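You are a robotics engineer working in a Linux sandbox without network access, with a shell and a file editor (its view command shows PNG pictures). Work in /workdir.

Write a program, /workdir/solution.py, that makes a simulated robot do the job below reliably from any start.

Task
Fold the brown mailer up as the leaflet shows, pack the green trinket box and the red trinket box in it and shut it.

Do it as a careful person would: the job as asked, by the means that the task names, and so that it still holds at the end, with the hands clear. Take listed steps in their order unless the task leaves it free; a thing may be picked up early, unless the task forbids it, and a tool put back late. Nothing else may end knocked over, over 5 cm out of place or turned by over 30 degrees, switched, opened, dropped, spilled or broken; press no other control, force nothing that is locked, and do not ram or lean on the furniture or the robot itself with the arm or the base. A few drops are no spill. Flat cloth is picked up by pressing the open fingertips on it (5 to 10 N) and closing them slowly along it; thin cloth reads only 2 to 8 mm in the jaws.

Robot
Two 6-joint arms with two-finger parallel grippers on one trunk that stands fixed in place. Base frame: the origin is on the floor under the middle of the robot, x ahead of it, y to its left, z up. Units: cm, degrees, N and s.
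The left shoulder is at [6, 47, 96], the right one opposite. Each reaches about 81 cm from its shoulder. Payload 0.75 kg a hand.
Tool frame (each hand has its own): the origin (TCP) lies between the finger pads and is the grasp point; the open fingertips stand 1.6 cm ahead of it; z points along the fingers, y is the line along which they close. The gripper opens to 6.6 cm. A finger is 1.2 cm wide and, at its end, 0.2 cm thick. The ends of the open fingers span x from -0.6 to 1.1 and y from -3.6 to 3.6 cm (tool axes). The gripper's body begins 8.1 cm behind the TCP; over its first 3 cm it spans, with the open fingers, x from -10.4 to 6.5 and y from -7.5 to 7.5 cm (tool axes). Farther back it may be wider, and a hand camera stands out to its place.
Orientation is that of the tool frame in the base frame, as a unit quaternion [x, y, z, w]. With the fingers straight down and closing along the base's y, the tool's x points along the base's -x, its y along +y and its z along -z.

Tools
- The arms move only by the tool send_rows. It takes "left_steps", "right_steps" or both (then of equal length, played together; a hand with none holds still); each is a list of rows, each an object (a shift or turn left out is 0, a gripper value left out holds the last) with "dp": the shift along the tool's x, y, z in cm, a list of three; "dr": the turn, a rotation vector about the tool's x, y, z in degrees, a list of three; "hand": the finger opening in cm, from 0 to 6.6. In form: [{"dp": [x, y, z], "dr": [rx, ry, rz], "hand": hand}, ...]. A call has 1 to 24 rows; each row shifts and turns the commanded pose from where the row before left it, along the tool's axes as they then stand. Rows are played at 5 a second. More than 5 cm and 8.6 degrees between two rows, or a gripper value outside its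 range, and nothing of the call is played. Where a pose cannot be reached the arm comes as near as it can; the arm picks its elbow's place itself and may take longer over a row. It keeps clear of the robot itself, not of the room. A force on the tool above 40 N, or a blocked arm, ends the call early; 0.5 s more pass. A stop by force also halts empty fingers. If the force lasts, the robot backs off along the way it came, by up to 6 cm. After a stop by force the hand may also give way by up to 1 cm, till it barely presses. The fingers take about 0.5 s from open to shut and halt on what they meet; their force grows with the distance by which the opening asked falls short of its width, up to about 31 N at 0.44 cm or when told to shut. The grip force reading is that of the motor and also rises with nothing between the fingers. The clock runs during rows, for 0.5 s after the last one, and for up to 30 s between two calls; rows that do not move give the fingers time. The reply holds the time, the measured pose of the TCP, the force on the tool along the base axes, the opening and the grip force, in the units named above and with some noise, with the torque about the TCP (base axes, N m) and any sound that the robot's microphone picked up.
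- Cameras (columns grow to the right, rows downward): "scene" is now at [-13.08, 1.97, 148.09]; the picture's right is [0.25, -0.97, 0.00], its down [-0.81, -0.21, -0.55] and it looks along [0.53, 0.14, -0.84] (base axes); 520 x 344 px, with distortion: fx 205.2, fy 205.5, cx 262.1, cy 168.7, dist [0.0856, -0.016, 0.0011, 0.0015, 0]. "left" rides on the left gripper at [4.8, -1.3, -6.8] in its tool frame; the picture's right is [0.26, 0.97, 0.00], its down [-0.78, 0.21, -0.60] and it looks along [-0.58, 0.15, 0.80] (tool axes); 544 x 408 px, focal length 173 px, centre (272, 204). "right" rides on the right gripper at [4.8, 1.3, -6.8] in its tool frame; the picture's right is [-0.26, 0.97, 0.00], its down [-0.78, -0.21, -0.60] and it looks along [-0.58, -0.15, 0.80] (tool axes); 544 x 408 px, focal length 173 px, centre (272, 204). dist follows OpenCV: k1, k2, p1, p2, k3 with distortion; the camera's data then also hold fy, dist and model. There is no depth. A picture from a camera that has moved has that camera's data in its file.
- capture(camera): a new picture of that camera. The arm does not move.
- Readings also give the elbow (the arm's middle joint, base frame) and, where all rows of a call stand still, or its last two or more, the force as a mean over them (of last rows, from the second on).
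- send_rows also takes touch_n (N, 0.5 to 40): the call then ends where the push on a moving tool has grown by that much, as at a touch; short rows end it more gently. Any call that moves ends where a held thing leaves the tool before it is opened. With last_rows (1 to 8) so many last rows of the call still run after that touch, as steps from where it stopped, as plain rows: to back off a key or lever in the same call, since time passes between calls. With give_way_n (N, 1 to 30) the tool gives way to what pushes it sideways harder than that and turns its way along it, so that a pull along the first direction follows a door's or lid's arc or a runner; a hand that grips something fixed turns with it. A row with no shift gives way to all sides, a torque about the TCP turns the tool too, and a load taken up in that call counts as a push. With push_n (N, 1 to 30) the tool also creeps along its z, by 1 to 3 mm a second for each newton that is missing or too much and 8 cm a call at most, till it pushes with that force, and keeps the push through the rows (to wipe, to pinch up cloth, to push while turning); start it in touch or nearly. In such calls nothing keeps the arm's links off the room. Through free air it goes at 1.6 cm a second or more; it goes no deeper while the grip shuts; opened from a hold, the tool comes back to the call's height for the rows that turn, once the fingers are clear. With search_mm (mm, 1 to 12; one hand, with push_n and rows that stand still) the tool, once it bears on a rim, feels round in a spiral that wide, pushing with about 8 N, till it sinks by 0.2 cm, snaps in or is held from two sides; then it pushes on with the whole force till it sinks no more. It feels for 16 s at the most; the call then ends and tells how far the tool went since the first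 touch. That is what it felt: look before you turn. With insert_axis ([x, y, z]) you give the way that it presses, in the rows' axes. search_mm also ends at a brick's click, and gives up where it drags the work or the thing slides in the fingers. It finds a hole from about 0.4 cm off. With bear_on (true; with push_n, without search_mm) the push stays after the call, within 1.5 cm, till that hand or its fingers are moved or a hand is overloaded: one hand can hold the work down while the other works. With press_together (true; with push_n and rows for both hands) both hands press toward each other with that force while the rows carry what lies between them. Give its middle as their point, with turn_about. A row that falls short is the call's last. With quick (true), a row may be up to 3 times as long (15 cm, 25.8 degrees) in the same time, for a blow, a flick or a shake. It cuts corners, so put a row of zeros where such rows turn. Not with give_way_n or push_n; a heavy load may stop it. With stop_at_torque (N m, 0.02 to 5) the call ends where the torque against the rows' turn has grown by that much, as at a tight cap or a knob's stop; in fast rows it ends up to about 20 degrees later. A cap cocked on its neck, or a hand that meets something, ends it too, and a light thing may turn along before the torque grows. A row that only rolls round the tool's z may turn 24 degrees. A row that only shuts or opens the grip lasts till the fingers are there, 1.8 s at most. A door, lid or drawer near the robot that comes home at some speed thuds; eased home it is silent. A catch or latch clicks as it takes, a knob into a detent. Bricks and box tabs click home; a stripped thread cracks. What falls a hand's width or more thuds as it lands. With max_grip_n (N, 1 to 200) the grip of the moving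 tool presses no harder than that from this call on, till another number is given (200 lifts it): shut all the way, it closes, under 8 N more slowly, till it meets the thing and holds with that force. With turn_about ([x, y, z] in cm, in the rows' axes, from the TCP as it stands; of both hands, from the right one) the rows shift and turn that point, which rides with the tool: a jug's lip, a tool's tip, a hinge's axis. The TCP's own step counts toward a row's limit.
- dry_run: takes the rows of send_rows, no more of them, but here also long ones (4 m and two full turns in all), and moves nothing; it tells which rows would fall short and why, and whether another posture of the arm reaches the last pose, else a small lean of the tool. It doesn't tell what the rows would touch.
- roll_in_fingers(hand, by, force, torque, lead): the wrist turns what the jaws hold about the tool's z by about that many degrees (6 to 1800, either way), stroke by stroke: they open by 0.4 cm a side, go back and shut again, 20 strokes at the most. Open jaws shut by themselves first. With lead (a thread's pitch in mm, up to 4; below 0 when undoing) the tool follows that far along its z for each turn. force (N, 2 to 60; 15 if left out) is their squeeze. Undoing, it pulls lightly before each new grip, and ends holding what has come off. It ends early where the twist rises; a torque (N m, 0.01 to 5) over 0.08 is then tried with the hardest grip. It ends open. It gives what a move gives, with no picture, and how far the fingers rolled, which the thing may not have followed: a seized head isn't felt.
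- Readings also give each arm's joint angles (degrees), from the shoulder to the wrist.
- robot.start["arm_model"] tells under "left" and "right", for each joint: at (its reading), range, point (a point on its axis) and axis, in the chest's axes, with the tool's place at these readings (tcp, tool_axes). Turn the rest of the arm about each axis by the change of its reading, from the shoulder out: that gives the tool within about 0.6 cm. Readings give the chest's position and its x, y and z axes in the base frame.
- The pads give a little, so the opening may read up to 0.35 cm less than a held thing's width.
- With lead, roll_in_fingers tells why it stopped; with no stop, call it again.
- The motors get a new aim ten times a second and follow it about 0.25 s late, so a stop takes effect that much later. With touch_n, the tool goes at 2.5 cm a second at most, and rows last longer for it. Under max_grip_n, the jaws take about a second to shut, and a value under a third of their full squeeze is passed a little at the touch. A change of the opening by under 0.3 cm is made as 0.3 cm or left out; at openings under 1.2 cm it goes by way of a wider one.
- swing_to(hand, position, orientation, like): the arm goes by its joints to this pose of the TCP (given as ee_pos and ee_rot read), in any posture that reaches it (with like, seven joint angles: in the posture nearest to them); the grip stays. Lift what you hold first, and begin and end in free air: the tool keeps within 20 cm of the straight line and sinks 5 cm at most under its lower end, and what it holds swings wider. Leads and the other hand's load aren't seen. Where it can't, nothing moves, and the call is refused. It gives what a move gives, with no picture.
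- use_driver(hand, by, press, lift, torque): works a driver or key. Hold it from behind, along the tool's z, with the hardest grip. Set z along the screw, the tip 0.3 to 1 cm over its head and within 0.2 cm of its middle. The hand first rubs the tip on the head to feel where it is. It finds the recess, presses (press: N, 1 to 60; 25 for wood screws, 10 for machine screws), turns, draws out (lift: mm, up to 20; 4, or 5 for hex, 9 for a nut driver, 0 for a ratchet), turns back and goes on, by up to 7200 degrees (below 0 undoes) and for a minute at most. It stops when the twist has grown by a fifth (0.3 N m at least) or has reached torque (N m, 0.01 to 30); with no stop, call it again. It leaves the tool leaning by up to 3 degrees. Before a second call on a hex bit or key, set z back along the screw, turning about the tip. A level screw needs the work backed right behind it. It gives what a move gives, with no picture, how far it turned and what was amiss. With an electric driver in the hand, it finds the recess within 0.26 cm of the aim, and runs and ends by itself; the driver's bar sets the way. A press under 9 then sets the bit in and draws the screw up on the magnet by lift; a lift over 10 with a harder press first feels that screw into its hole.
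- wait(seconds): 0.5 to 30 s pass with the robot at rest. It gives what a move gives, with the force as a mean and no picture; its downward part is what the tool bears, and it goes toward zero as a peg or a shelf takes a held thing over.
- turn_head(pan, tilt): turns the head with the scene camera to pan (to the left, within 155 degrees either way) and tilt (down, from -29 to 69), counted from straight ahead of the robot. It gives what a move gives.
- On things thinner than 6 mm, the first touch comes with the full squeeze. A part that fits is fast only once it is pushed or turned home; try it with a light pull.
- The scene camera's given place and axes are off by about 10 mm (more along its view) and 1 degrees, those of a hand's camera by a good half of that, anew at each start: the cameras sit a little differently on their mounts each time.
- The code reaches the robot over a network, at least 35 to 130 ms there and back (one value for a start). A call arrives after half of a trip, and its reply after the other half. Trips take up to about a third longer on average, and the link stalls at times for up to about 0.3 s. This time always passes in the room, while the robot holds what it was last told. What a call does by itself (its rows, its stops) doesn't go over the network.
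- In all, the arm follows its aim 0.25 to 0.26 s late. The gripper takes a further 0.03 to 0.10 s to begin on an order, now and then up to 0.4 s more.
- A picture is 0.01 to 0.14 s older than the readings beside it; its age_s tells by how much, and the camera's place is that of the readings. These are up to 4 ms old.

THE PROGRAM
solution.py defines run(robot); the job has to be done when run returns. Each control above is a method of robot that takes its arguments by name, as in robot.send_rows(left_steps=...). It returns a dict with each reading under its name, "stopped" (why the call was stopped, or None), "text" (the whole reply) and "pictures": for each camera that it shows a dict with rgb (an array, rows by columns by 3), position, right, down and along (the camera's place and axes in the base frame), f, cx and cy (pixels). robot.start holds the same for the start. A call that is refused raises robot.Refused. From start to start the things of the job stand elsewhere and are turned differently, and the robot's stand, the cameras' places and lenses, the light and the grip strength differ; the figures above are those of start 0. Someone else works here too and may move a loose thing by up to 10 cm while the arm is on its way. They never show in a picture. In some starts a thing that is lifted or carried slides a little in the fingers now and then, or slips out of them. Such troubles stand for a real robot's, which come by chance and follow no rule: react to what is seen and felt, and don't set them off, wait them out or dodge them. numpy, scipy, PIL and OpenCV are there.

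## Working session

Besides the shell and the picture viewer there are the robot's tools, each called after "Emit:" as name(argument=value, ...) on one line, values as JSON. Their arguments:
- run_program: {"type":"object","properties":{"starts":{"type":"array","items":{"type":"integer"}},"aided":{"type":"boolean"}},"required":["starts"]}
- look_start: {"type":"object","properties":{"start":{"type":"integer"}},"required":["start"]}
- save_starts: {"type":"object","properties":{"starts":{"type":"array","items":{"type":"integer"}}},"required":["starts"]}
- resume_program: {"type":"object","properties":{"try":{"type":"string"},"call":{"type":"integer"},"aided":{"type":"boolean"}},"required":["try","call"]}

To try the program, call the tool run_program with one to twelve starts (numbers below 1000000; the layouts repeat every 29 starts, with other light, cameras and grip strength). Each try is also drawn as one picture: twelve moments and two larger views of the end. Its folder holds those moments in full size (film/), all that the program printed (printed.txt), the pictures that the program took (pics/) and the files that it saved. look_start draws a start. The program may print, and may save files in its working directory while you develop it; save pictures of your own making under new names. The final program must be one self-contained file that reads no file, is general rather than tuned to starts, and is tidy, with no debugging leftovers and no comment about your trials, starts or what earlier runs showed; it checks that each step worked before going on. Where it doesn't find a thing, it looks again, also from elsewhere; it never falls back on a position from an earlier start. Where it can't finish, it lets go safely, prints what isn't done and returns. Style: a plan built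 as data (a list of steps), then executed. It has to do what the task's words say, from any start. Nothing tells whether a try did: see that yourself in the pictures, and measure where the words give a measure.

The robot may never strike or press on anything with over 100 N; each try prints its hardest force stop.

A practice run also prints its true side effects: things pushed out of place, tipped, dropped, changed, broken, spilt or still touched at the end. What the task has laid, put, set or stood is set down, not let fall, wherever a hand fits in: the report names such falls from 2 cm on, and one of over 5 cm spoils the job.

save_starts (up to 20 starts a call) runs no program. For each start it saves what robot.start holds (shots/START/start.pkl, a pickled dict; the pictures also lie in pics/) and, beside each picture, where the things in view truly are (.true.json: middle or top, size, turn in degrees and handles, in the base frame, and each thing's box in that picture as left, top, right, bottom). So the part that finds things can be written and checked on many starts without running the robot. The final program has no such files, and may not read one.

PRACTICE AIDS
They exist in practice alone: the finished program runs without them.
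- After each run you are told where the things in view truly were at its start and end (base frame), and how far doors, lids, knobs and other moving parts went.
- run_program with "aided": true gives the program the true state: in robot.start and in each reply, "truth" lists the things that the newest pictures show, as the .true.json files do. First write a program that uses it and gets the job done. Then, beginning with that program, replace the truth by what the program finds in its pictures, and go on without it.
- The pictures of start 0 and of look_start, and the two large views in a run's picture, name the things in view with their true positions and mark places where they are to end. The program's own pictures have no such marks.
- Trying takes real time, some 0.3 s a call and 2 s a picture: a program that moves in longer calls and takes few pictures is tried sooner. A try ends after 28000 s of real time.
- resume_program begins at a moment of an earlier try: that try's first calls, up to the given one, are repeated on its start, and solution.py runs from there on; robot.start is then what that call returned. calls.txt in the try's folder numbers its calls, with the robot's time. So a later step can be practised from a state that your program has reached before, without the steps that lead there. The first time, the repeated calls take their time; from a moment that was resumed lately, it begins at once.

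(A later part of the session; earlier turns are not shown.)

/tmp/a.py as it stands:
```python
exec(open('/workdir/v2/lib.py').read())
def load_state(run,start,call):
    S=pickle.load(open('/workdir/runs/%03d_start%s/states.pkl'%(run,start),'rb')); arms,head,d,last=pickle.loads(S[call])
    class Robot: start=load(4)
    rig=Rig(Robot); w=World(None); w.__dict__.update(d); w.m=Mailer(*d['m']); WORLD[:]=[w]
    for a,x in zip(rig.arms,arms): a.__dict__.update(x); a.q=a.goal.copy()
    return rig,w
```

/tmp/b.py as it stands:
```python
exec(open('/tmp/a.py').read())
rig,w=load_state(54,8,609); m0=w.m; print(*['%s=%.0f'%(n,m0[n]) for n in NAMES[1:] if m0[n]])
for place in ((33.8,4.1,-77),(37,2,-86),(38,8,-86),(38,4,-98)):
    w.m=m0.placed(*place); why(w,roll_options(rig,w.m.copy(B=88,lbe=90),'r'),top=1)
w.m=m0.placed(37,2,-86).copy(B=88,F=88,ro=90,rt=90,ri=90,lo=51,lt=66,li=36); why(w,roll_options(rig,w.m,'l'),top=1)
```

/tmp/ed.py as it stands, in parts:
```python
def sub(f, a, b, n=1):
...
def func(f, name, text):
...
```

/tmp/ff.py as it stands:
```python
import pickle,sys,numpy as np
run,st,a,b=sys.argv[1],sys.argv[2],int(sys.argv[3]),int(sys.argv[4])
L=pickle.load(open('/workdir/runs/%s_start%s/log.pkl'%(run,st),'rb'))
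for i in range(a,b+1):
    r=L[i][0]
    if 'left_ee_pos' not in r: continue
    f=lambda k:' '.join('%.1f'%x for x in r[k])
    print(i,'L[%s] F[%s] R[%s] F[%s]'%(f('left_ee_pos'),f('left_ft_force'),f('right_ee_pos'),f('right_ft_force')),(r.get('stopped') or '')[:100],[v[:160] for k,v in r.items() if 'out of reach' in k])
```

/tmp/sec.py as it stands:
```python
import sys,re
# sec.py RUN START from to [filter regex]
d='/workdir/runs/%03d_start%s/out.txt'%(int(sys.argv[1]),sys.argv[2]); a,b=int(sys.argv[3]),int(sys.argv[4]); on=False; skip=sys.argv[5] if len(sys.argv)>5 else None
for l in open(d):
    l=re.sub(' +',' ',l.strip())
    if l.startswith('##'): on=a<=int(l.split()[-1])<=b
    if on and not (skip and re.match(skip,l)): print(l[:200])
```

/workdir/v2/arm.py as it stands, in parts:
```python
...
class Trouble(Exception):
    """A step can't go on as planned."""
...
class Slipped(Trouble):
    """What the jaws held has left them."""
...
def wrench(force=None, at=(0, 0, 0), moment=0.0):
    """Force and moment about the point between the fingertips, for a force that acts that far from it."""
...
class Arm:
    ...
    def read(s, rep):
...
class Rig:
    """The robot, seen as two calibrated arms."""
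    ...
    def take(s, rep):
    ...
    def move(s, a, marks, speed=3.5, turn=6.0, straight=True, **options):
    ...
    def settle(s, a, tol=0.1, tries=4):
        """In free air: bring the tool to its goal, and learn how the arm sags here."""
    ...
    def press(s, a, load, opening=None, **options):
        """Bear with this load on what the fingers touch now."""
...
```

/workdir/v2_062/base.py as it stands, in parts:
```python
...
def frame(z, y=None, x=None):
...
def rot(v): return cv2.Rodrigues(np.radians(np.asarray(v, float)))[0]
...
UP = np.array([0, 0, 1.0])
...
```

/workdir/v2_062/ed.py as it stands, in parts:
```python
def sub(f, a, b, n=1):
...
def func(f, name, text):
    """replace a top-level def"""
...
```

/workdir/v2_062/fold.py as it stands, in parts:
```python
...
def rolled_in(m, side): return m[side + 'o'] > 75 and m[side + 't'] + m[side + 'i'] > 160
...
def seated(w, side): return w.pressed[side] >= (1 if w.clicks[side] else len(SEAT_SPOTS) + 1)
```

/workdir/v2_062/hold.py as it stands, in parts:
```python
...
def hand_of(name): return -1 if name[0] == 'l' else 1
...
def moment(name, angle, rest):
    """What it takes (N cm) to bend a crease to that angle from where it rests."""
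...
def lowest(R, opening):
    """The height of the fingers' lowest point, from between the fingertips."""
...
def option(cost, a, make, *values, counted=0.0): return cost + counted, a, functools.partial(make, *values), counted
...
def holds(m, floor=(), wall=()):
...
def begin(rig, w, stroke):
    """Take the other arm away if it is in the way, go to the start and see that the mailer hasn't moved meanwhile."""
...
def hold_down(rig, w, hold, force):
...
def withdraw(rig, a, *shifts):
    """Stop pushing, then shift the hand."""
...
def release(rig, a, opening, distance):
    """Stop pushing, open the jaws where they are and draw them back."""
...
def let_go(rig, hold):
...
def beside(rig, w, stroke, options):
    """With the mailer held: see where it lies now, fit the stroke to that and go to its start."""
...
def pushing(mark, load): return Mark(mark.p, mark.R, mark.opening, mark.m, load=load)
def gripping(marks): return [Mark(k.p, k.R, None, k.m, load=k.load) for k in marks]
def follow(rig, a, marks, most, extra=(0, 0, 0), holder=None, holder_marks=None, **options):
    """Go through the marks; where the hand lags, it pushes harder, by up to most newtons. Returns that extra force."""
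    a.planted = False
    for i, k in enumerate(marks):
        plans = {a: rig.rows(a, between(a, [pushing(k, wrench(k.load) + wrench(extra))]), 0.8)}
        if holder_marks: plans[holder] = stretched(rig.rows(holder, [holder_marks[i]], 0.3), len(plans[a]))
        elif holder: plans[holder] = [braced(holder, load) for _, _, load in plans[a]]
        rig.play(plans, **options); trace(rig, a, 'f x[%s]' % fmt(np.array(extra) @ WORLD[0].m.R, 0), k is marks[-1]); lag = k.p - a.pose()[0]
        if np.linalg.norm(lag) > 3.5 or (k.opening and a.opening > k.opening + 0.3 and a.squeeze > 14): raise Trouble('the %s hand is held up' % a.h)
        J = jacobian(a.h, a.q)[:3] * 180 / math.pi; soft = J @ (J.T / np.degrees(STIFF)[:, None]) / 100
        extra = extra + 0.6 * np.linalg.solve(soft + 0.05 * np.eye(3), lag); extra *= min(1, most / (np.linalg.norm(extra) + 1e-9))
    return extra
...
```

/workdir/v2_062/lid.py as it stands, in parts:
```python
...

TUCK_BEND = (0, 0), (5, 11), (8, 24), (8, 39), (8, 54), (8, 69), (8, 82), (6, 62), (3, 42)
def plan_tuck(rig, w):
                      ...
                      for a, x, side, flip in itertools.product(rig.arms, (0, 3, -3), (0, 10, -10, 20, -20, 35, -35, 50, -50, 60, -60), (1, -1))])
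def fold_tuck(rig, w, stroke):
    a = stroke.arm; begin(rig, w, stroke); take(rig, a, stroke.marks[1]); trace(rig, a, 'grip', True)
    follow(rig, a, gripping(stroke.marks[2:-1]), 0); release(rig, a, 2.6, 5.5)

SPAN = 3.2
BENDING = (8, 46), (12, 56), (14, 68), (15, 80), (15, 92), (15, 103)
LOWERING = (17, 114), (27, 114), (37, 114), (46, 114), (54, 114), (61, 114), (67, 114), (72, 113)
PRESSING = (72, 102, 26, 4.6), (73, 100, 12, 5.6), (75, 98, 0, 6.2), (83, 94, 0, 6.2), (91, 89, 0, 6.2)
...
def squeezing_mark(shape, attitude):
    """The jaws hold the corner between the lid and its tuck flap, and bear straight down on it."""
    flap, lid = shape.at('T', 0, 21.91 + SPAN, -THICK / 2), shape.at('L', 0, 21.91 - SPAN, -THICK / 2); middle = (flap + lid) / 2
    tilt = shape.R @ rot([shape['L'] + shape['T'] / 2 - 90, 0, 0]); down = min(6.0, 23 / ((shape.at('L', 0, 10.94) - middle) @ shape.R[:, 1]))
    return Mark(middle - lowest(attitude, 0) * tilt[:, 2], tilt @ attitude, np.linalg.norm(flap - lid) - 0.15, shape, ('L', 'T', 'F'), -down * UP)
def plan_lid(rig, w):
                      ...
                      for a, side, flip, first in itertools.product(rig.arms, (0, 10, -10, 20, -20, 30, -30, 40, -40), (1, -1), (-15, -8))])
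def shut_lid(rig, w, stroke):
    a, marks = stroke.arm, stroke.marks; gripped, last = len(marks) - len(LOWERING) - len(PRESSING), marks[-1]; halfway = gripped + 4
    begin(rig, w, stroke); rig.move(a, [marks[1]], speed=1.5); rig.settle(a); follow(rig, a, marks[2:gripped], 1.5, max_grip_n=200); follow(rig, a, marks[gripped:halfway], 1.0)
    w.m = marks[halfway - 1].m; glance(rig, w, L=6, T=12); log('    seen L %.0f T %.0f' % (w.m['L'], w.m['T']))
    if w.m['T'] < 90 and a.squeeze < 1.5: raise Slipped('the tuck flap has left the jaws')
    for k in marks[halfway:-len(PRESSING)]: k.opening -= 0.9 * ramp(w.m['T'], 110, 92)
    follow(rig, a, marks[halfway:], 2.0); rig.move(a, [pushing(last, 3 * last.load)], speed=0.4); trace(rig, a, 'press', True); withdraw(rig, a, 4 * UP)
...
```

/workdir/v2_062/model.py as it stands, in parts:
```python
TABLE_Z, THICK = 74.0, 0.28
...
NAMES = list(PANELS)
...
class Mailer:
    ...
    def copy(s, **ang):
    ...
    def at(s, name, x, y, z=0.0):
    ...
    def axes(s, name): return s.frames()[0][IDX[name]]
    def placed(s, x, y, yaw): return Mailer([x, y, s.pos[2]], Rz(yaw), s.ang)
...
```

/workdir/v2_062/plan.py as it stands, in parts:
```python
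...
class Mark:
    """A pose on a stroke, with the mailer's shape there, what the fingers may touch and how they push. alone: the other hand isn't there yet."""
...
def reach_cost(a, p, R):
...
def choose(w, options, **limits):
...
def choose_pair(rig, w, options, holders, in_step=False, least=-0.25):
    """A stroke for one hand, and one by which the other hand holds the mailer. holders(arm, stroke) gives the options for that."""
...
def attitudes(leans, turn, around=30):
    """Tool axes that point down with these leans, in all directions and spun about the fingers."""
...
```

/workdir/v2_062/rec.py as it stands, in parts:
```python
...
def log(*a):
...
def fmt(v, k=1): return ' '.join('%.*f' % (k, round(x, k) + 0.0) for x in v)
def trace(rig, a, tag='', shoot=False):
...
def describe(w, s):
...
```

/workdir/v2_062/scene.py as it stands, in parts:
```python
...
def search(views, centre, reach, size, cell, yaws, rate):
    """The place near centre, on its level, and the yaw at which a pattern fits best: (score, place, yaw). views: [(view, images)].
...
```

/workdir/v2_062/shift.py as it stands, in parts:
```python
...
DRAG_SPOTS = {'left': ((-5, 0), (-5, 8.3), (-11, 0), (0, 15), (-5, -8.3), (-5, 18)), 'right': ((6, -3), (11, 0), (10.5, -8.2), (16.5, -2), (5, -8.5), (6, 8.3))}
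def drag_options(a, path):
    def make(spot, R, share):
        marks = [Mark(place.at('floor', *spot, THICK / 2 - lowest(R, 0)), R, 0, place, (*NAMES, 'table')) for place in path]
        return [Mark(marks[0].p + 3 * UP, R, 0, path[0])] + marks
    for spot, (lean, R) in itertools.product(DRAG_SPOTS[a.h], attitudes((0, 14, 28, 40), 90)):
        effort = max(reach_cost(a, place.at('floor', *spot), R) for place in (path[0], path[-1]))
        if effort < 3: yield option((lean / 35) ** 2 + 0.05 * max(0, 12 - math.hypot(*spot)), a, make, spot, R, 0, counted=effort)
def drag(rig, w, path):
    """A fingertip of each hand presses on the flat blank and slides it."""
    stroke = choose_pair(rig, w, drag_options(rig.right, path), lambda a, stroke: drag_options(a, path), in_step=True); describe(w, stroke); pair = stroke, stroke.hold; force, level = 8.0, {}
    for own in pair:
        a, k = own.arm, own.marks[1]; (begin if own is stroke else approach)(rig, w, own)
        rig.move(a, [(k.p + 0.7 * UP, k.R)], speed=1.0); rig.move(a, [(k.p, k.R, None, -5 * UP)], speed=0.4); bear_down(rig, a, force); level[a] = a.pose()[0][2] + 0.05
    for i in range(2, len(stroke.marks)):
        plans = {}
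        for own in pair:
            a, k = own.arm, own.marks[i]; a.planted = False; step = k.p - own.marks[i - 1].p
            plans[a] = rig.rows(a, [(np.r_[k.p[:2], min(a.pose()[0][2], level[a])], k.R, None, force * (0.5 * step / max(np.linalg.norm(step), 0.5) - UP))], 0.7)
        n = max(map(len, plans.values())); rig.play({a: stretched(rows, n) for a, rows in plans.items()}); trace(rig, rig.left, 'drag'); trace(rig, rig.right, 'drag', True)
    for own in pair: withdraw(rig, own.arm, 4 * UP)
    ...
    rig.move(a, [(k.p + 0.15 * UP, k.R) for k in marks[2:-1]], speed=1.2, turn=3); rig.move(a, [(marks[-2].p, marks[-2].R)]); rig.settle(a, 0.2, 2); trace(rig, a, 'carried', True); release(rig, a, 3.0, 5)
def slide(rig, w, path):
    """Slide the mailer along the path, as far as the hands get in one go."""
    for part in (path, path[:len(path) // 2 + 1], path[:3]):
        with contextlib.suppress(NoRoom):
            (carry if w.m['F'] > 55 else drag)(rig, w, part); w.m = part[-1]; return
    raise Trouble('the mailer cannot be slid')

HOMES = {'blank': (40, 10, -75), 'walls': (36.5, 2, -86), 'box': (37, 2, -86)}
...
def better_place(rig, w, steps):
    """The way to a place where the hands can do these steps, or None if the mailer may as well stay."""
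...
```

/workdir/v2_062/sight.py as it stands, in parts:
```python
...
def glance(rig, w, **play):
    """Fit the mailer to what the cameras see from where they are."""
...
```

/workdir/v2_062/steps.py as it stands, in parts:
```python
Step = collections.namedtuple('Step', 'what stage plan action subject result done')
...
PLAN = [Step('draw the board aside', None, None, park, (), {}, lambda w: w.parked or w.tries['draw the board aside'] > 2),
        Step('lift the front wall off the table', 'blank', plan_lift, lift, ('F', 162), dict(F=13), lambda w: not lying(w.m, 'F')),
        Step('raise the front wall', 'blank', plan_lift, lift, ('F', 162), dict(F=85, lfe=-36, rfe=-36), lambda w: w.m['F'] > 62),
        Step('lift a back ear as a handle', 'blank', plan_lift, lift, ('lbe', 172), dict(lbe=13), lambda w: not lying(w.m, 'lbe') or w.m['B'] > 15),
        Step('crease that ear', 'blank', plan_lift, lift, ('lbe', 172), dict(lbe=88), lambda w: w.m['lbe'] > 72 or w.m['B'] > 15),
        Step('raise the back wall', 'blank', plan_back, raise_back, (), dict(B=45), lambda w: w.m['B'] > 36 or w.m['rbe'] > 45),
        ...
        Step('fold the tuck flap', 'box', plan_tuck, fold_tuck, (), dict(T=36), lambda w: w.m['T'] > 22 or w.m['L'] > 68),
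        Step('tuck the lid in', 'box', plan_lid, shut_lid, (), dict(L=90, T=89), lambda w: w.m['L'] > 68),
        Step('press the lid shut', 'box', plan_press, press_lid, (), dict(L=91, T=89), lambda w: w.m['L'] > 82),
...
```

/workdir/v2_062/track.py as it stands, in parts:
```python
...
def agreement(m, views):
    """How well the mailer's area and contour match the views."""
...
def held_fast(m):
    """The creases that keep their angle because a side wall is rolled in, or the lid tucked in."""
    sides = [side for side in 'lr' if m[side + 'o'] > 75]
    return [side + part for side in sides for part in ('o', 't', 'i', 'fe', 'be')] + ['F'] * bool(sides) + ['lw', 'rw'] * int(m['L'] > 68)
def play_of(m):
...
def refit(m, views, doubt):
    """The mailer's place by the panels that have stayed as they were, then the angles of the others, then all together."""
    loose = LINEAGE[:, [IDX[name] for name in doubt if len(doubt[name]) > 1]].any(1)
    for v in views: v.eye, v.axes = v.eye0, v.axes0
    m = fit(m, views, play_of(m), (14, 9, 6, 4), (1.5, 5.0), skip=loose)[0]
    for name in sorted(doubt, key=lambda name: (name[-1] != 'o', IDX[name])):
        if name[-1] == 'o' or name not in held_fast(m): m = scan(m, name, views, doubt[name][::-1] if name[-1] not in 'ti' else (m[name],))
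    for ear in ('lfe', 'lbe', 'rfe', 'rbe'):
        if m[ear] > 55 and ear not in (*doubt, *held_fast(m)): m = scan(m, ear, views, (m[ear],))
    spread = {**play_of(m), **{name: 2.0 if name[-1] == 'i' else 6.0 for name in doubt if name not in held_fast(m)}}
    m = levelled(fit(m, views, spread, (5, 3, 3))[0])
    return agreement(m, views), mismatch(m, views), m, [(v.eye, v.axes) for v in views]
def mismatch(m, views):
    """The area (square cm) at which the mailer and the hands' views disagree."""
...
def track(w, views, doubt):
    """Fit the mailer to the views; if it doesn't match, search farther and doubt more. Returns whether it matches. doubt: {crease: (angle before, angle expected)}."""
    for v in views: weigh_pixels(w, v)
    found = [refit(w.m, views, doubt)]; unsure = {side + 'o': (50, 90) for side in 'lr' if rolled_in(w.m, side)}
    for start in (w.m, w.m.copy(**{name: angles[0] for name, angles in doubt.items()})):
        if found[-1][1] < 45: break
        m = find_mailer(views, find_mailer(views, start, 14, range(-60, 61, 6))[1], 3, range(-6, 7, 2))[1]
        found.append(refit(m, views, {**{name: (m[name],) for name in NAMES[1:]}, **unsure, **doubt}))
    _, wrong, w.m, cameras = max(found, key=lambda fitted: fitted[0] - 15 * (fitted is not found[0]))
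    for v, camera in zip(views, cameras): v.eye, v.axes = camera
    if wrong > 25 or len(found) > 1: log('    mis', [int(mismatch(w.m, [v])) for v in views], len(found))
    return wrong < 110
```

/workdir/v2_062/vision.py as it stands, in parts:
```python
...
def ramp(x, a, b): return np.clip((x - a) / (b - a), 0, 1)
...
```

```bash
cd /workdir/v2; python3 - <<'E'
exec(open('/workdir/v2/ed.py').read())
s=open('lid.py').read(); i=s.index('TUCK_BEND ='); j=s.index('def fold_tuck')
s=s[:i]+'''def flap_options(rig, shapes, load):
    """The jaws take the tuck flap and lead it through these shapes. load(number of the shape, grip point, point on the crease) is how they bear on it."""
    def make(x, side, flip):
        marks = []
        for i, shape in enumerate(shapes):
            R = shape.axes('T') @ rot([0, 0, side]) @ frame([0, -1, 0], y=[0, 0, flip]); p = shape.at('T', x, 23.9)
            marks.append(Mark(p, R, 0.3, shape, ('T',), load(i, p, shape.at('T', x, 21.91))))
        first, last = marks[0], marks[-1]
        return [Mark(first.p - 5 * first.R[:, 2], first.R, 2.6, first.m), Mark(first.p, first.R, 2.6, first.m, ('T',)), *marks, Mark(last.p - 5 * last.R[:, 2], last.R, 2.6, last.m)]
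    return [option(0.1 * abs(x) + (side / 50) ** 2, a, make, x, side, flip)
            for a, x, side, flip in itertools.product(rig.arms, (0, 3, -3), (0, 10, -10, 20, -20, 35, -35, 50, -50, 60, -60, 75, -75), (1, -1))]
TUCK_BEND = (0, 0), (5, 11), (8, 24), (8, 39), (8, 54), (8, 69), (8, 82), (6, 62), (3, 42)
def plan_tuck(rig, w):
    """The jaws bend the tuck flap of the upright lid forward, and bear down so that the box stays."""
    m = w.m; shapes = [m.copy(L=max(lid, m['L']), T=max(flap, m['T'])) for lid, flap in TUCK_BEND]
    def load(i, p, crease):
        shape, rest = shapes[i], m if i < 7 else m.copy(T=38); lid, flap = (moment(n, shape[n], rest[n]) for n in 'LT')
        _, y, z = (crease - shape.at('L', 0, 10.94)) @ m.R; down = 8 * ramp(shape['L'], 60, 5); force = m.R @ [0, (flap - lid - down * y) / z, -down]
        return wrench(force, moment=(flap - np.cross(p - crease, force) @ m.R[:, 0]) * m.R[:, 0])
    return choose(w, flap_options(rig, shapes, load))
'''+s[j:]
s=s.replace('''
SPAN = 3.2''','''def opening_options(rig, m):
    shapes = [m.copy(L=lid) for lid in (*np.linspace(m['L'], -8, math.ceil(m['L'] / 10) + 2), 2)]
    def load(i, p, crease): return wrench(-shapes[i].axes('L')[:, 2] * moment('L', m['L'] - shapes[i]['L'], 0) / 10.97 * (i < len(shapes) - 1), crease - p)
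    return flap_options(rig, shapes, load)
def plan_open(rig, w):
    """The jaws draw a lid that has missed the box upright again by its tuck flap, while the other hand holds the box down."""
    tops = [(0.1 * abs(y + 3), x, y) for x in (-8.05, 8.05) for y in (-3, -4.5, 0)]
    return choose_pair(rig, w, opening_options(rig, w.m), holds(w.m, tops, [(0.3, x) for x in (-4.5, -2.4, 2.4, 4.5)]))
def open_lid(rig, w, stroke):
    a, b = stroke.arm, stroke.hold.arm; hold_down(rig, w, stroke.hold, 14); marks = beside(rig, w, stroke, lambda m: opening_options(rig, m))
    take(rig, a, marks[1]); follow(rig, a, gripping(marks[2:-1]), 2, holder=b); release(rig, a, 2.6, 5.5); let_go(rig, stroke.hold)

SPAN = 3.2''')
open('lid.py','w').write(s)
E
cat > /tmp/op.py <<'E'
exec(open('/tmp/a.py').read())
import re,time
for st in (0,2,3,6,11,12,16,18,20,22,25,26):
    t=open('/workdir/runs/062_start%d/out.txt'%st).read(); c=int(re.search(r'## tuck the lid in (\d+)',t)[1])
    rig,w=load_state(62,st,c); m0=w.m; out=[]
    for L,T in ((52,45),(35,50),(20,62)):
        w.m=m0.copy(L=L,T=T,B=90); t0=time.time()
        try:
            s=plan_open(rig,w); out.append('%s %.1f hold[%s] %.0fs'%(s.arm.h[0],s.cost,fmt((s.hold.marks[-1].p-w.m.pos)@w.m.R),time.time()-t0))
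        except NoRoom:
            try: s=choose(w,opening_options(rig,w.m)); out.append('(alone %.1f)'%s.cost)
            except NoRoom: out.append('none')
    print(st,fmt(m0.pos[:2]),'%.0f'%m0.yaw,'B%.1f L%.1f T%.1f'%(m0['B'],m0['L'],m0['T']),' | '.join(out))
E
python3 /tmp/op.py
```

```text
0 36.6 2.2 -75 B91.9 L0.0 T36.9 r 5.3 hold[-8.0 -4.5 5.9] 0s | r 3.5 hold[-8.0 -4.5 5.9] 0s | l 2.2 hold[8.0 -4.5 5.7] 1s
2 37.6 1.6 -84 B90.7 L0.0 T39.3 none | r 4.9 hold[-8.0 -4.5 5.9] 0s | l 2.1 hold[8.1 -4.5 5.7] 1s
3 38.2 1.8 -83 B90.9 L0.0 T40.5 none | r 4.8 hold[-8.0 -4.5 5.8] 0s | l 1.8 hold[8.0 -4.5 5.7] 1s
6 38.0 2.7 -84 B90.9 L0.0 T39.2 none | r 4.7 hold[-8.1 -4.5 5.9] 1s | l 2.0 hold[8.1 -4.5 5.9] 1s
11 36.9 4.0 -76 B90.6 L0.0 T39.0 r 5.9 hold[-8.1 -3.0 5.9] 1s | r 3.8 hold[-8.0 -4.5 5.8] 1s | l 2.3 hold[8.0 -4.5 5.7] 1s
12 37.8 3.8 -77 B90.5 L0.0 T40.1 r 6.0 hold[-8.0 -4.5 5.9] 0s | r 3.3 hold[-8.0 -4.5 5.8] 0s | l 1.8 hold[8.0 -4.5 5.7] 1s
16 35.7 1.6 -74 B90.8 L0.0 T39.6 r 6.0 hold[-8.0 -4.5 5.8] 0s | r 3.8 hold[-8.0 -4.5 5.9] 0s | l 2.8 hold[8.0 -4.5 5.7] 1s
18 38.6 3.2 -86 B90.4 L0.0 T38.9 none | l 5.9 hold[8.0 -4.5 5.9] 1s | l 1.7 hold[8.0 -4.5 5.7] 1s
20 37.2 1.9 -69 B92.4 L0.0 T34.9 r 4.6 hold[-8.0 -4.5 5.8] 1s | r 3.6 hold[-8.0 -4.5 5.9] 1s | l 2.1 hold[8.1 -4.5 5.9] 1s
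22 39.0 4.7 -73 B91.6 L0.0 T36.5 r 5.3 hold[-8.0 -4.5 5.8] 1s | r 2.9 hold[-8.0 -4.5 5.8] 1s | l 1.6 hold[8.0 -4.5 5.9] 1s
25 38.4 1.9 -70 B91.0 L0.0 T37.9 r 4.2 hold[-8.0 -4.5 5.9] 1s | r 3.1 hold[-8.0 -4.5 5.9] 1s | l 1.5 hold[8.0 -4.5 5.9] 1s
26 39.0 4.5 -75 B90.3 L0.0 T40.0 r 6.2 hold[-8.0 -4.5 5.8] 1s | r 2.8 hold[-8.0 -4.5 5.8] 1s | l 1.5 hold[8.0 -4.5 5.9] 1s
```

```bash
cd /workdir; for s in 20 2 3; do echo == $s; sed -n '/## tuck the lid in/,$p' runs/062_start$s/out.txt | grep -o '=>\|\bL=-\?[0-9]*\|\bT=-\?[0-9]*' | tr '\n' ' ' | sed 's/=>/\n=>/g' | cut -c1-330 | head -8; done
```

```text
== 20
L=1 L=10 T=41 L=13 T=52 L=16 T=65 L=18 T=76 T=88 T=99 L=23 T=107 L=31 T=104 L=40 T=101 L=51 T=98 L=60 T=74 L=67 T=70 L=72 T=68 L=76 T=66 T=58 L=78 L=82 L=86 T=44 T=38 
=> L=50 T=45 L=54 T=55 L=57 T=57 L=61 L=64 T=59 L=66 L=70 L=74 L=78 L=84 L=86 T=42 T=31 
=> L=52 T=45 L=57 T=54 L=59 T=56 L=63 L=66 L=70 T=58 L=68 L=70 L=75 L=77 L=80 L=82 L=86 T=51 T=35 L=87 T=29 
=> L=53 T=45 T=50 L=57 T=55 L=60 L=64 T=57 L=67 L=69 L=71 L=73 L=71 T=58 L=72 L=76 T=60 L=72 T=62 
=> L=53 T=58 L=58 L=62 L=66 L=68 L=70 L=72 L=75 L=71 L=74 L=77 L=79 T=61 
=> L=53 T=58 
=> L=53 T=58 
=> L=53 T=58 L=59 L=62 L=64 L=70 L=68 L=70 L=72 L=74 L=78 L=80 L=78 L=80 L=84 T=63 
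== 2
L=1 L=8 T=42 L=10 T=54 L=13 T=66 T=77 L=15 T=99 T=107 L=11 T=121 L=10 T=127 L=15 L=21 T=131 L=28 T=135 L=37 L=45 T=137 L=50 L=47 T=128 L=40 T=112 L=34 L=37 T=121 L=42 T=129 L=43 T=131 
=> L=18 T=64 
=> L=18 T=64 
=> L=18 T=64 
=> L=18 T=64 
=> L=18 T=64 
=> L=18 T=64 
=> L=18 T=64 
== 3
L=8 T=42 L=11 T=53 L=13 T=68 T=82 L=15 T=103 L=12 T=117 L=8 T=130 L=11 T=133 L=16 T=135 L=24 T=138 L=31 L=45 T=151 T=139 L=52 L=30 T=95 L=26 T=85 L=17 T=100 T=102 L=26 T=95 L=30 
=> L=19 T=66 
=> L=19 T=66 
=> L=19 T=66 
=> L=19 T=66 
=> L=19 T=66 
=> L=19 T=66 
=> L=19 T=66 
```

```bash
cd /workdir/v2; python3 - <<'E'
exec(open('/workdir/v2/ed.py').read())
sub('lid','def flap_options(rig, shapes, load):','def flap_options(rig, m, shapes, load, opening):')
sub('lid','return [Mark(first.p - 5 * first.R[:, 2], first.R, 2.6, first.m), Mark(first.p, first.R, 2.6, first.m, (\'T\',)), *marks,','return [Mark(first.p - 5 * first.R[:, 2], first.R, opening, m), Mark(first.p, first.R, opening, m, (\'T\',)), *marks,')
sub('lid','choose(w, flap_options(rig, shapes, load))','choose(w, flap_options(rig, m, shapes, load, 2.6))')
func('lid','opening_options','''def opening_options(rig, m):
    flattest = max(m['T'] - 25, min(m['T'], 75 - m['L']))
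    shapes = [m.copy(L=lid, T=min(m['T'], flattest + m['L'] - lid)) for lid in (*np.linspace(m['L'], -12, math.ceil(m['L'] / 10) + 2), 2)]
    def load(i, p, crease): return wrench(-shapes[i].axes('L')[:, 2] * moment('L', m['L'] - shapes[i]['L'], 0) / 10.97 * (i < len(shapes) - 1), crease - p)
    return flap_options(rig, m, shapes, load, 2.6 + (m['T'] - flattest) / 10)''')
E
python3 /tmp/op.py
```

```text
0 36.6 2.2 -75 B91.9 L0.0 T36.9 r 4.6 hold[-8.0 -4.5 5.9] 1s | l 3.2 hold[8.0 -4.5 5.9] 1s | l 1.6 hold[8.0 -4.5 5.7] 1s
2 37.6 1.6 -84 B90.7 L0.0 T39.3 r 4.9 hold[-8.0 -4.5 5.9] 1s | l 3.9 hold[8.1 -4.5 5.9] 1s | l 1.7 hold[8.1 -4.5 5.7] 1s
3 38.2 1.8 -83 B90.9 L0.0 T40.5 r 4.6 hold[-8.0 -4.5 5.9] 1s | l 3.3 hold[8.0 -4.5 5.9] 1s | l 1.6 hold[8.0 -4.5 5.7] 1s
6 38.0 2.7 -84 B90.9 L0.0 T39.2 r 4.5 hold[-8.1 -4.5 5.9] 1s | l 3.7 hold[8.1 -4.5 5.9] 1s | l 1.7 hold[8.1 -4.5 5.7] 1s
11 36.9 4.0 -76 B90.6 L0.0 T39.0 r 5.1 hold[-8.1 -3.0 5.9] 1s | l 3.2 hold[8.0 -4.5 5.9] 1s | l 1.6 hold[8.0 -4.5 5.7] 1s
12 37.8 3.8 -77 B90.5 L0.0 T40.1 r 5.3 hold[-8.0 -4.5 5.9] 1s | l 3.4 hold[8.0 -4.5 5.9] 1s | l 1.6 hold[8.0 -4.5 5.7] 1s
16 35.7 1.6 -74 B90.8 L0.0 T39.6 r 5.2 hold[-8.0 -4.5 5.8] 1s | r 3.8 hold[-8.0 -4.5 5.8] 1s | l 1.6 hold[8.0 -4.5 5.7] 1s
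18 38.6 3.2 -86 B90.4 L0.0 T38.9 r 6.5 hold[-8.0 -4.5 5.9] 1s | l 3.1 hold[8.0 -4.5 5.9] 1s | l 1.7 hold[8.0 -4.5 5.7] 1s
20 37.2 1.9 -69 B92.4 L0.0 T34.9 r 4.6 hold[-8.0 -4.5 5.8] 1s | l 2.9 hold[8.1 -4.5 5.9] 1s | l 1.5 hold[8.1 -4.5 5.9] 1s
22 39.0 4.7 -73 B91.6 L0.0 T36.5 r 5.3 hold[-8.0 -4.5 5.8] 1s | l 2.6 hold[8.0 -4.5 5.9] 1s | l 1.6 hold[8.0 -4.5 5.9] 1s
25 38.4 1.9 -70 B91.0 L0.0 T37.9 r 4.5 hold[-8.0 -4.5 5.9] 1s | l 2.8 hold[8.0 -4.5 5.9] 1s | l 1.6 hold[8.0 -4.5 5.9] 1s
26 39.0 4.5 -75 B90.3 L0.0 T40.0 r 5.4 hold[-8.0 -4.5 5.8] 1s | l 2.6 hold[8.0 -4.5 5.9] 1s | l 1.6 hold[8.0 -4.5 5.9] 1s
```

```bash
cd /workdir; cat > /tmp/sup.py <<'E'
import re,glob
S=[]
for f in sorted(glob.glob('/workdir/runs/062_start*/out.txt')):
    for l in open(f):
        m=re.search(r'=>.*\[(\d+), (\d+), (\d+)\]',l)
        if m: S.append((int(m[1])+int(m[2]),int(m[1]),int(m[2]),int(m[3]),f[14:25],'WRONG' in l))
S.sort(); print(len(S)); print(S[:30:1])
E
python3 /tmp/sup.py; python3 /tmp/sec.py 062 0 262 292 | cut -c1-200; python3 /tmp/ff.py 062 0 274 282; sed -n '/^def first_back_options/,/^def wall_/p' v2/fold.py | head -30
```

```text
394
[(36, 1, 35, 29, '062_start3/', True), (332, 151, 181, 196, '062_start6/', False), (338, 164, 174, 248, '062_start3/', False), (339, 171, 168, 243, '062_start6/', False), (339, 183, 156, 245, '062_start6/', False), (340, 158, 182, 233, '062_start26', False), (340, 200, 140, 204, '062_start2/', False), (344, 161, 183, 249, '062_start2/', False), (345, 156, 189, 240, '062_start6/', False), (347, 158, 189, 251, '062_start2/', False), (350, 168, 182, 253, '062_start2/', False), (354, 164, 190, 251, '062_start2/', False), (355, 173, 182, 251, '062_start2/', False), (356, 176, 180, 248, '062_start2/', False), (358, 145, 213, 196, '062_start18', False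), (358, 169, 189, 279, '062_start18', False), (358, 174, 184, 254, '062_start2/', False), (360, 156, 204, 238, '062_start26', False), (360, 164, 196, 240, '062_start18', False), (360, 169, 191, 252, '062_start3/', False), (360, 183, 177, 254, '062_start20', False), (360, 208, 152, 228, '062_start3/', False), (360, 210, 150, 225, '062_start3/', False), (362, 174, 188, 257, '062_start2/', False), (362, 175, 187, 247, '062_start11', False), (364, 208, 156, 224, '062_start3/', False), (365, 169, 196, 251, '062_start2/', False), (365, 175, 190, 253, '062_start2/', False), (365, 180, 185, 247, '062_start2/', False), (366, 207, 159, 223, '062_start3/', False)]
## fold the right back ear in 290
here 139.5
place 36.0 2.0 -86.0 3.2
plan left cost 0.2 gap 1.00 z[0.0 0.0 -1.0] x[-1.0 0.0 0.0]
grip l296 [-2.4 -5.8 3.6] e[0 0 1] F[1 0 0] o0.2 g31
carried l298 [2.3 -12.9 3.5] e[-1 -1 0] F[-4 -1 2] o0.2 g31 |35.7 2.4 -85
=> B=45 F=89 lbe=88 lfe=-33 rfe=-33 |35.8 2.3 -85 | fit -0.1 0.0 -0.2 [170, 202, 237]
274 L[39.2 21.1 76.6] F[-4.0 0.6 21.1] R[42.0 4.6 75.2] F[0.7 2.0 21.7]  []
275 L[39.2 21.1 76.6] F[2.6 -1.6 18.6] R[42.0 4.6 75.2] F[0.2 0.6 22.1]  []
276 L[39.2 21.1 76.6] F[2.0 -1.3 21.0] R[42.0 4.6 75.2] F[1.8 1.9 20.2]  []
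277 L[39.2 21.1 76.6] F[1.7 0.3 22.0] R[42.0 4.6 75.2] F[0.8 2.6 20.3]  []
278 L[41.1 20.6 79.1] F[-6.7 -0.4 -3.2] R[42.2 4.6 75.3] F[0.5 0.6 19.1]  []
279 L[41.1 20.7 79.0] F[1.6 -0.5 -3.6] R[42.2 4.6 75.3] F[0.1 -1.0 19.7]  []
280 L[41.1 20.7 79.0] F[0.6 -1.6 0.9] R[42.1 4.8 75.4] F[-0.6 -0.9 -0.3] stopped in row 2 (right hand): the force on the tool passed its limit at 40 N (the readings are from []
281 L[41.3 20.5 79.4] F[1.4 -0.7 -2.8] R[42.2 4.9 75.7] F[1.0 1.2 -2.2]  []
282 L[41.7 20.6 86.4] F[0.0 -0.8 -3.3] R[42.2 4.9 75.8] F[0.6 1.2 -2.3]  []
def first_back_options(rig, m): return [o for a in rig.arms for o in back_options(a, m, 'lbe', True)]
def plan_back(rig, w):
    return choose_pair(rig, w, first_back_options(rig, w.m), holds(w.m, [(0.1 * x, x, y) for x in (0, 3, 6.5) for y in (-2, 0)]))
def take_back(rig, a, marks, holder=None):
    take(rig, a, marks[1]); trace(rig, a, 'grip', True)
    if a.opening < 0.08: raise Trouble('the jaws missed the ear')
    follow(rig, a, gripping(marks[2:]), 6, holder=holder); bear_down(rig, a, 24)
def raise_back(rig, w, stroke):
    a, b = stroke.arm, stroke.hold.arm; hold_down(rig, w, stroke.hold, 24); marks = beside(rig, w, stroke, lambda m: first_back_options(rig, m))
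    take_back(rig, a, marks, b); ease_back(rig, a, gripping([k for k in marks[2:] if k.m['B'] > 42]), b); release(rig, a, 3.0, 4); let_go(rig, stroke.hold)

ROLL = (92, 80, 1), (92, 90, 1), (92, 102, 1), (92, 116, 0.75), (91, 134, 0.55), (90, 150, 0.4), (90, 180, 0.19)
FORWARD_LEANS = (0, 0), (7, 7), (-6, 3), (12, 12), (0, 18), (9, 18), (18, 18), (12, 24), (24, 24)
def roll_options(rig, m, side):
    """One fingertip rolls the inner wall over the ears while the other finger backs the outer wall. A flap that is curled already is first raised by that other finger."""
    sx, outer, inner = hand_of(side), side + 'o', side + 'i'; d = inward(m, inner); hinges = outer, side + 't', inner; outer0, rolled0 = m[outer], m[side + 't'] + m[inner]; touch = (*hinges, side + 'fe', side + 'be')
    raising = [curled(m, side, max(angle, outer0), rolled0) for angle in (0, 65, 80, 92) if rolled0 > 66]
    stages = [] if raising else [(outer0, rolled0, 1), (0.6 * outer0 + 28, 0.6 * rolled0 + 22, 1), (72, 55, 1), (84, 68, 1)]
    stages += [stage for stage in ROLL if stage[1] > min(rolled0 - 8, 140)]; shapes = [curled(m, side, max(angle, outer0), max(rolled, rolled0)) for angle, rolled, _ in stages]
    def make(out, first, last, y, flip):
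        marks = []; axes = lambda lean: m.R @ rot([0, sx * lean, 0]) @ rot([first + (last - first) * min(1, len(marks) / 5), 0, 0]) @ frame(-UP, y=[flip, 0, 0]); finger = np.sign(axes(0)[:, 1] @ d)
        for shape in raising:
            R = axes(33); force = shape.axes(outer)[:, 2] * moment(outer, shape[outer], outer0) / 4.5
            marks.append(Mark(bearing(shape, outer, sx * 12.8, y, R, 6.3, -finger), R, 6.3, shape, touch, wrench(force, -R[:, 1] * finger * 3.15)))
        for shape, (_, rolled, share) in zip(shapes, stages):
            lean = out * share; R = axes(lean); p = bearing(shape, inner, sx * 17.9, y, R, 0.0, finger); span = min(6.5, (p - shape.at(outer, sx * 12.5, 0, -THICK / 2)) @ d / cosd(lean))
            backed = rolled > 75 and p[2] - span * sind(lean) < TABLE_Z + 4.95; span = span if backed else 6.3; tip = R[:, 1] * finger * span / 2
            force = (bending_force(m, shape, hinges, p) + 3 * d * backed) * ramp(rolled, 180, 135)
            marks.append(Mark(p - tip, R, max(span, 1.2), shape, touch, wrench(force, tip)))
        k = marks[0]; start = k.p - (0.5 * m.axes(outer)[:, 2] if raising else m.axes(inner)[:, 2] * [1, 1, 0] + 0.3 * d)
```

```bash
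cd /workdir; sed -n 276,284p runs/062_start0/calls.txt; python3 - <<'E'
import pickle
import numpy as np
np.set_printoptions(precision=2,suppress=True,linewidth=200)
for st,c in ((0,280),(26,292)):
    L=pickle.load(open('/workdir/runs/062_start%d/log.pkl'%st,'rb'))
    print(L[c][0]['stopped'])
    for i in range(c-3,c+2):
        r=L[i][0]; print(i,r['clock'],r['left_opening'],r['left_grip_force'],r['right_opening'],r['right_grip_force'],r['right_ft_force'],r['right_joint angles'],L[i][1]['right'][1])
E
grep -n -B12 -A3 "passed its limit" runs/062_start0/out.txt | cut -c1-200; grep -c "passed its limit" runs/06[12]*/out.txt | grep -v ':0'
```

```text
276 471.5 s send_rows
277 472.4 s send_rows
278 475.8 s send_rows
279 476.7 s send_rows
280 477.6 s send_rows
281 478.9 s send_rows
282 480.5 s send_rows
283 482.2 s send_rows
284 487.2 s send_rows
stopped in row 2 (right hand): the force on the tool passed its limit at 40 N (the readings are from after the stop); the commanded pose is now the measured one
277 472.4 0.2 31.3 0.0 23.7 [0.8, 2.6, 20.3] [51.6, 56.2, 0.0, 63.5, 19.3, 36.1, -168.4] [  51.51   56.46   62.84   19.     36.84 -168.  ]
278 475.8 0.2 31.4 0.0 24.1 [0.5, 0.6, 19.1] [51.4, 56.2, 0.0, 63.5, 19.3, 35.8, -168.4] [  51.51   56.46   62.84   19.     36.84 -168.  ]
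279 476.7 0.2 31.3 0.0 24.0 [0.1, -1.0, 19.7] [51.4, 56.2, 0.0, 63.5, 19.4, 35.8, -168.5] [  51.51   56.46   62.84   19.     36.84 -168.  ]
280 477.6 3.0 0.1 0.0 0.0 [-0.6, -0.9, -0.3] [51.6, 56.1, 0.0, 63.4, 19.5, 35.9, -168.4] [  51.51   56.46   62.84   19.     36.84 -168.  ]
281 478.9 4.49 0.0 0.0 0.1 [1.0, 1.2, -2.2] [51.6, 56.0, 0.0, 63.2, 19.5, 35.9, -168.9] [  51.6    56.07   63.42   19.5    35.93 -168.4 ]
stopped in row 2 (right hand): the force on the tool passed its limit at 40 N (the readings are from after the stop); the commanded pose is now the measured one
289 470.4 0.21 33.1 0.0 26.2 [1.8, 0.7, 26.4] [48.4, 54.0, 0.0, 66.8, 24.8, 36.8, -164.1] [  48.18   54.11   66.37   24.89   37.67 -164.  ]
290 474.0 0.2 32.9 0.0 25.4 [-0.1, -0.1, 22.2] [48.1, 54.1, 0.0, 66.5, 25.0, 37.1, -164.4] [  48.18   54.11   66.37   24.89   37.67 -164.  ]
291 474.7 0.2 32.9 0.0 26.0 [-0.6, -0.3, 22.0] [48.1, 54.1, 0.0, 66.5, 25.0, 37.1, -164.4] [  48.18   54.11   66.37   24.89   37.67 -164.  ]
292 475.5 2.99 0.0 0.0 0.1 [-2.4, -1.8, 1.3] [48.4, 53.9, 0.0, 66.4, 25.0, 37.5, -164.4] [  48.18   54.11   66.37   24.89   37.67 -164.  ]
293 476.6 4.49 0.0 0.0 0.2 [-1.4, -0.5, -1.3] [48.4, 53.9, 0.0, 65.6, 24.8, 37.3, -164.2] [  48.38   53.92   66.44   24.99   37.52 -164.4 ]
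119-    glance  | fit 0.1 -0.1 -0.1 [250, 138, 136] 
120-  plan left cost 0.2 gap 0.97 z[0.0 -0.5 -0.9] x[0.0 0.9 -0.5] 
121-    grip l265 [-8.0 7.5 3.1] e[1 0 0] F[4 2 0] o0.2 g32 
122-    f x[0 0 0] l266 [-8.0 7.5 3.1] e[4 0 0] F[8 6 0] o0.2 g31 
123-    f x[-2 -1 1] l267 [-8.2 6.8 3.4] e[2 -1 0] F[4 8 -4] o0.2 g31 B=7 |40.6 11.3 -67
124-    f x[-2 -1 1] l268 [-8.4 6.1 3.5] e[0 -1 -1] F[3 7 -3] o0.2 g31 B=14 |40.5 11.2 -66
125-    f x[-3 -1 2] l269 [-8.4 5.6 3.6] e[0 1 0] F[3 8 -2] o0.2 g32 B=21
126-    f x[-3 -1 2] l270 [-8.5 5.1 3.7] e[-1 3 1] F[3 8 0] o0.2 g31 B=29
127-    f x[-3 -2 1] l271 [-8.5 4.6 3.7] e[-1 4 4] F[1 8 4] o0.2 g31 B=36 |40.4 11.2 -65
128-    f x[-2 -2 -1] l272 [-8.4 4.1 3.7] e[0 6 7] F[-2 7 11] o0.2 g32 B=43
129-    f x[-2 -3 -4] l273 [-8.4 3.6 3.5] e[0 6 11] F[-5 4 25] o0.2 g31 B=52
130-    f x[0 -2 -6] l274 [-8.4 1.6 1.5] e[1 -10 -4] F[-2 -4 21] o0.2 g31 B=92
131:STOP stopped in row 2 (right hand): the force on the tool passed its limit at 40 N (t []
132:  TROUBLE stopped in row 2 (right hand): the force on the tool passed its limit at 40 N (the readings are from after the stop); the commanded pose is now the measured one
133-  => B=46 F=89 lbe=88 lfe=-33 rfe=-33 |40.9 11.2 -68 | fit 0.0 0.0 0.1 [222, 189, 223] 
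134-## fold the right back ear in 290
135-  here 139.5
runs/061_start14/out.txt:2
runs/061_start20/out.txt:3
runs/061_start23/out.txt:2
runs/062_start0/out.txt:2
runs/062_start26/out.txt:2
```

```bash
cd /workdir/v2; python3 - <<'E'
exec(open('/workdir/v2/ed.py').read())
sub('fold',"if k.m['B'] > 42]), b); release(rig, a, 3.0, 4)","if k.m['B'] > 42]), b); rig.press(b, -6 * UP); release(rig, a, 3.0, 4)")
# tracker
sub('track',"+ ['F'] * bool(sides) + ['lw', 'rw']","+ ['F', 'B'][:len(sides)] + ['lw', 'rw']")
sub('track',"return agreement(m, views), mismatch(m, views), m, [(v.eye, v.axes) for v in views]","return agreement(m, views), mismatch(m, views) + max(0, 160 - sum(v.support for v in views if v.arm)), m, [(v.eye, v.axes) for v in views]")
sub('track',"for side in 'lr' if rolled_in(w.m, side)}","for side in 'lr' if rolled_in(w.m, side) and not seated(w, side)}")
sub('track',"_, wrong, w.m, cameras = max(found, key=lambda fitted: fitted[0] - 15 * (fitted is not found[0]))","_, wrong, m, cameras = max(found, key=lambda fitted: fitted[0] - 15 * (fitted is not found[0])); w.m = m if wrong < 110 else w.m.placed(*m.pos[:2], m.yaw)")
# follow: slack
sub('hold',"def follow(rig, a, marks, most, extra=(0, 0, 0), holder=None, holder_marks=None, **options):","def follow(rig, a, marks, most, extra=(0, 0, 0), holder=None, holder_marks=None, slack=3.5, **options):")
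sub('hold',"if np.linalg.norm(lag) > 3.5 or","if np.linalg.norm(lag) > slack or")
# lid
sub('lid',"np.linalg.norm(flap - lid) - 0.15","np.linalg.norm(flap - lid) - 0.3")
func('lid','shut_lid','''def check_corner(rig, w, mark, marks):
    """See that the jaws hold the corner as at this mark. Fit the marks that are left to where the box lies now, and tighten them if the flap is bent too little."""
    before = w.m; w.m = before.copy(L=mark.m['L'], T=mark.m['T']); glance(rig, w, L=6, T=12); turn = w.m.R @ before.R.T; log('    seen L %.0f T %.0f' % (w.m['L'], w.m['T']))
    if w.m['T'] < 92: raise Slipped('the tuck flap has left the jaws')
    for k in marks: k.p, k.R = w.m.pos + turn @ (k.p - before.pos), turn @ k.R
    for k in marks[:-len(PRESSING)]: k.opening -= 0.047 * max(0, 115 - w.m['T'])
def shut_lid(rig, w, stroke):
    a, marks = stroke.arm, stroke.marks; gripped, last = len(marks) - len(LOWERING) - len(PRESSING), marks[-1]
    begin(rig, w, stroke); rig.move(a, [marks[1]], speed=1.5); rig.settle(a); follow(rig, a, marks[2:gripped + 1], 1.5, max_grip_n=200)
    for first, end in ((gripped + 1, gripped + 4), (gripped + 4, len(marks))):
        check_corner(rig, w, marks[first - 1], marks[first:]); follow(rig, a, marks[first:end], 2.0, slack=1.4)
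    rig.move(a, [pushing(last, 3 * last.load)], speed=0.4); trace(rig, a, 'press', True); withdraw(rig, a, 4 * UP)''')
sub('steps',"        Step('tuck the lid in',","        Step('open the lid again', 'box', plan_open, open_lid, (), dict(L=2, T=50), lambda w: not 14 < w.m['L'] <= 68),\n        Step('tuck the lid in',")
# drag
func('shift','drag_options','''def drag_options(a, path):
    """The fingertips bear on the flat blank, or on the top of a finished side wall."""
    side = a.h[0]; walled = rolled_in(path[0], side); touch = [n for n in NAMES if n[0] == side and n[1] != 'w'] if walled else (*NAMES, 'table')
    spots = [(hand_of(side) * 8.05, y, 5.55) for y in (0, -2, -3.5)] if walled else [(x, y, THICK / 2) for x, y in DRAG_SPOTS[a.h]]
    def make(spot, axes):
        marks = [Mark(place.at('floor', *spot) - lowest(axes(place), 0) * UP, axes(place), 0, place, touch) for place in path]
        return [Mark(marks[0].p + 3 * UP, marks[0].R, 0, path[0])] + marks
    for spot, (lean, R) in itertools.product(spots, attitudes((0, 14, 28), 180) if walled else attitudes((0, 14, 28, 40), 90)):
        axes = lambda place, R=R: place.R @ R if walled else R
        effort = max(reach_cost(a, place.at('floor', *spot), axes(place)) for place in (path[0], path[-1]))
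        if effort < 3: yield option((lean / 35) ** 2 + 0.05 * max(0, 12 - math.hypot(*spot)), a, make, spot, axes, counted=effort)''')
sub('shift','"""A fingertip of each hand presses on the flat blank and slides it."""','"""A fingertip of each hand presses on the mailer and slides it."""')
func('shift','slide','''def slide(rig, w, path):
    """Slide the mailer along the path, as far as the hands get in one go."""
    means = (carry, drag) if all(rolled_in(w.m, side) for side in 'lr') else (carry,) if w.m['F'] > 55 else (drag,)
    for part, by in itertools.product((path, path[:len(path) // 2 + 1], path[:3]), means):
        with contextlib.suppress(NoRoom):
            by(rig, w, part); w.m = part[-1]; return
    raise Trouble('the mailer cannot be slid')''')
E
grep -n "def seated" -A2 *.py; grep -n "def rolled_in" -A1 *.py; grep -n "support" vision.py
cat > /tmp/dr.py <<'E'
exec(open('/tmp/a.py').read())
import re,time
rig,w=load_state(62,2,946); m0=w.m
for L,T,place in ((52,45,(37.6,1.6,-84)),(18,64,(32.4,2.1,-96)),(19,66,(31.5,8.7,-82)),(52,45,(33,2,-90))):
    w.m=m0.copy(L=L,T=T).placed(*place); t0=time.time(); OUT[:]=[sys.stdout]
    steps=[s for s in PLAN if not s.done(w) and s.stage=='box']; print([s.what for s in steps])
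    path=better_place(rig,w,steps)
    if path:
        try:
            s=choose_pair(rig, w, drag_options(rig.right, path), lambda a, stroke: drag_options(a, path), in_step=True); describe(w,s)
        except NoRoom: print('no drag')
    print('%.0f s'%(time.time()-t0))
E
python3 /tmp/dr.py
```

```text
fold.py:216:def seated(w, side): return w.pressed[side] >= (1 if w.clicks[side] else len(SEAT_SPOTS) + 1)
fold.py:13:def rolled_in(m, side): return m[side + 'o'] > 75 and m[side + 't'] + m[side + 'i'] > 160
fold.py-14-
90:                v.support = 0.0; v.hits = np.zeros(n)
98:                v.hits = np.bincount(RIM_OWNER[ix], w * (abs(r) < 1.2), n); v.support = float(v.hits.sum())
['open the lid again', 'tuck the lid in', 'press the lid shut', 'put the board back']
  here 4.3
1 s
['open the lid again', 'tuck the lid in', 'press the lid shut', 'put the board back']
  here 61.3
  place 37.5 2.0 -86.0 1.8
  plan right cost 3.5 gap 0.41 z[-0.2 0.4 -0.9] x[1.0 0.1 -0.2] hold [-7.8 0.2 5.9] z[0.5 0.1 -0.9]
3 s
['open the lid again', 'tuck the lid in', 'press the lid shut', 'put the board back']
  here 61.8
  place 37.5 2.0 -86.0 1.8
  plan right cost 3.5 gap 0.35 z[-0.5 0.0 -0.9] x[0.9 0.0 -0.5] hold [-0.8 2.1 5.8] z[0.3 0.4 -0.9]
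3 s
['open the lid again', 'tuck the lid in', 'press the lid shut', 'put the board back']
  here 79.5
  place 37.5 2.0 -86.0 4.9
  place 36.0 0.5 -86.0 4.8
  plan right cost 6.4 gap 0.02 z[-0.5 0.0 -0.9] x[0.9 0.0 -0.5] hold [-6.5 2.4 5.9] z[0.5 0.0 -0.9]
3 s
```

```bash
cd /workdir/v2; cat > x_sab.py <<'E'

_check_corner = check_corner; SAB = []
def check_corner(rig, w, mark, marks):
    _check_corner(rig, w, mark, marks)
    if mark.m['L'] > 40 and not SAB:
        SAB.append(int(abs(w.m.pos[0]) * 1000) % 3); log('    SABOTAGE', SAB[0])
        if SAB[0] == 1: raise Slipped('test')
        if SAB[0] == 2:
            for k in marks[:-len(PRESSING)]: k.opening += 1.6
E
cd ..; python3 b.py extra=x_sab.py; cd /tmp && python3 /workdir/undef.py
```

```text
unused ['PLATFORM', 'run', 'sys', 'unpack_view', 'overlay', 'why']
```

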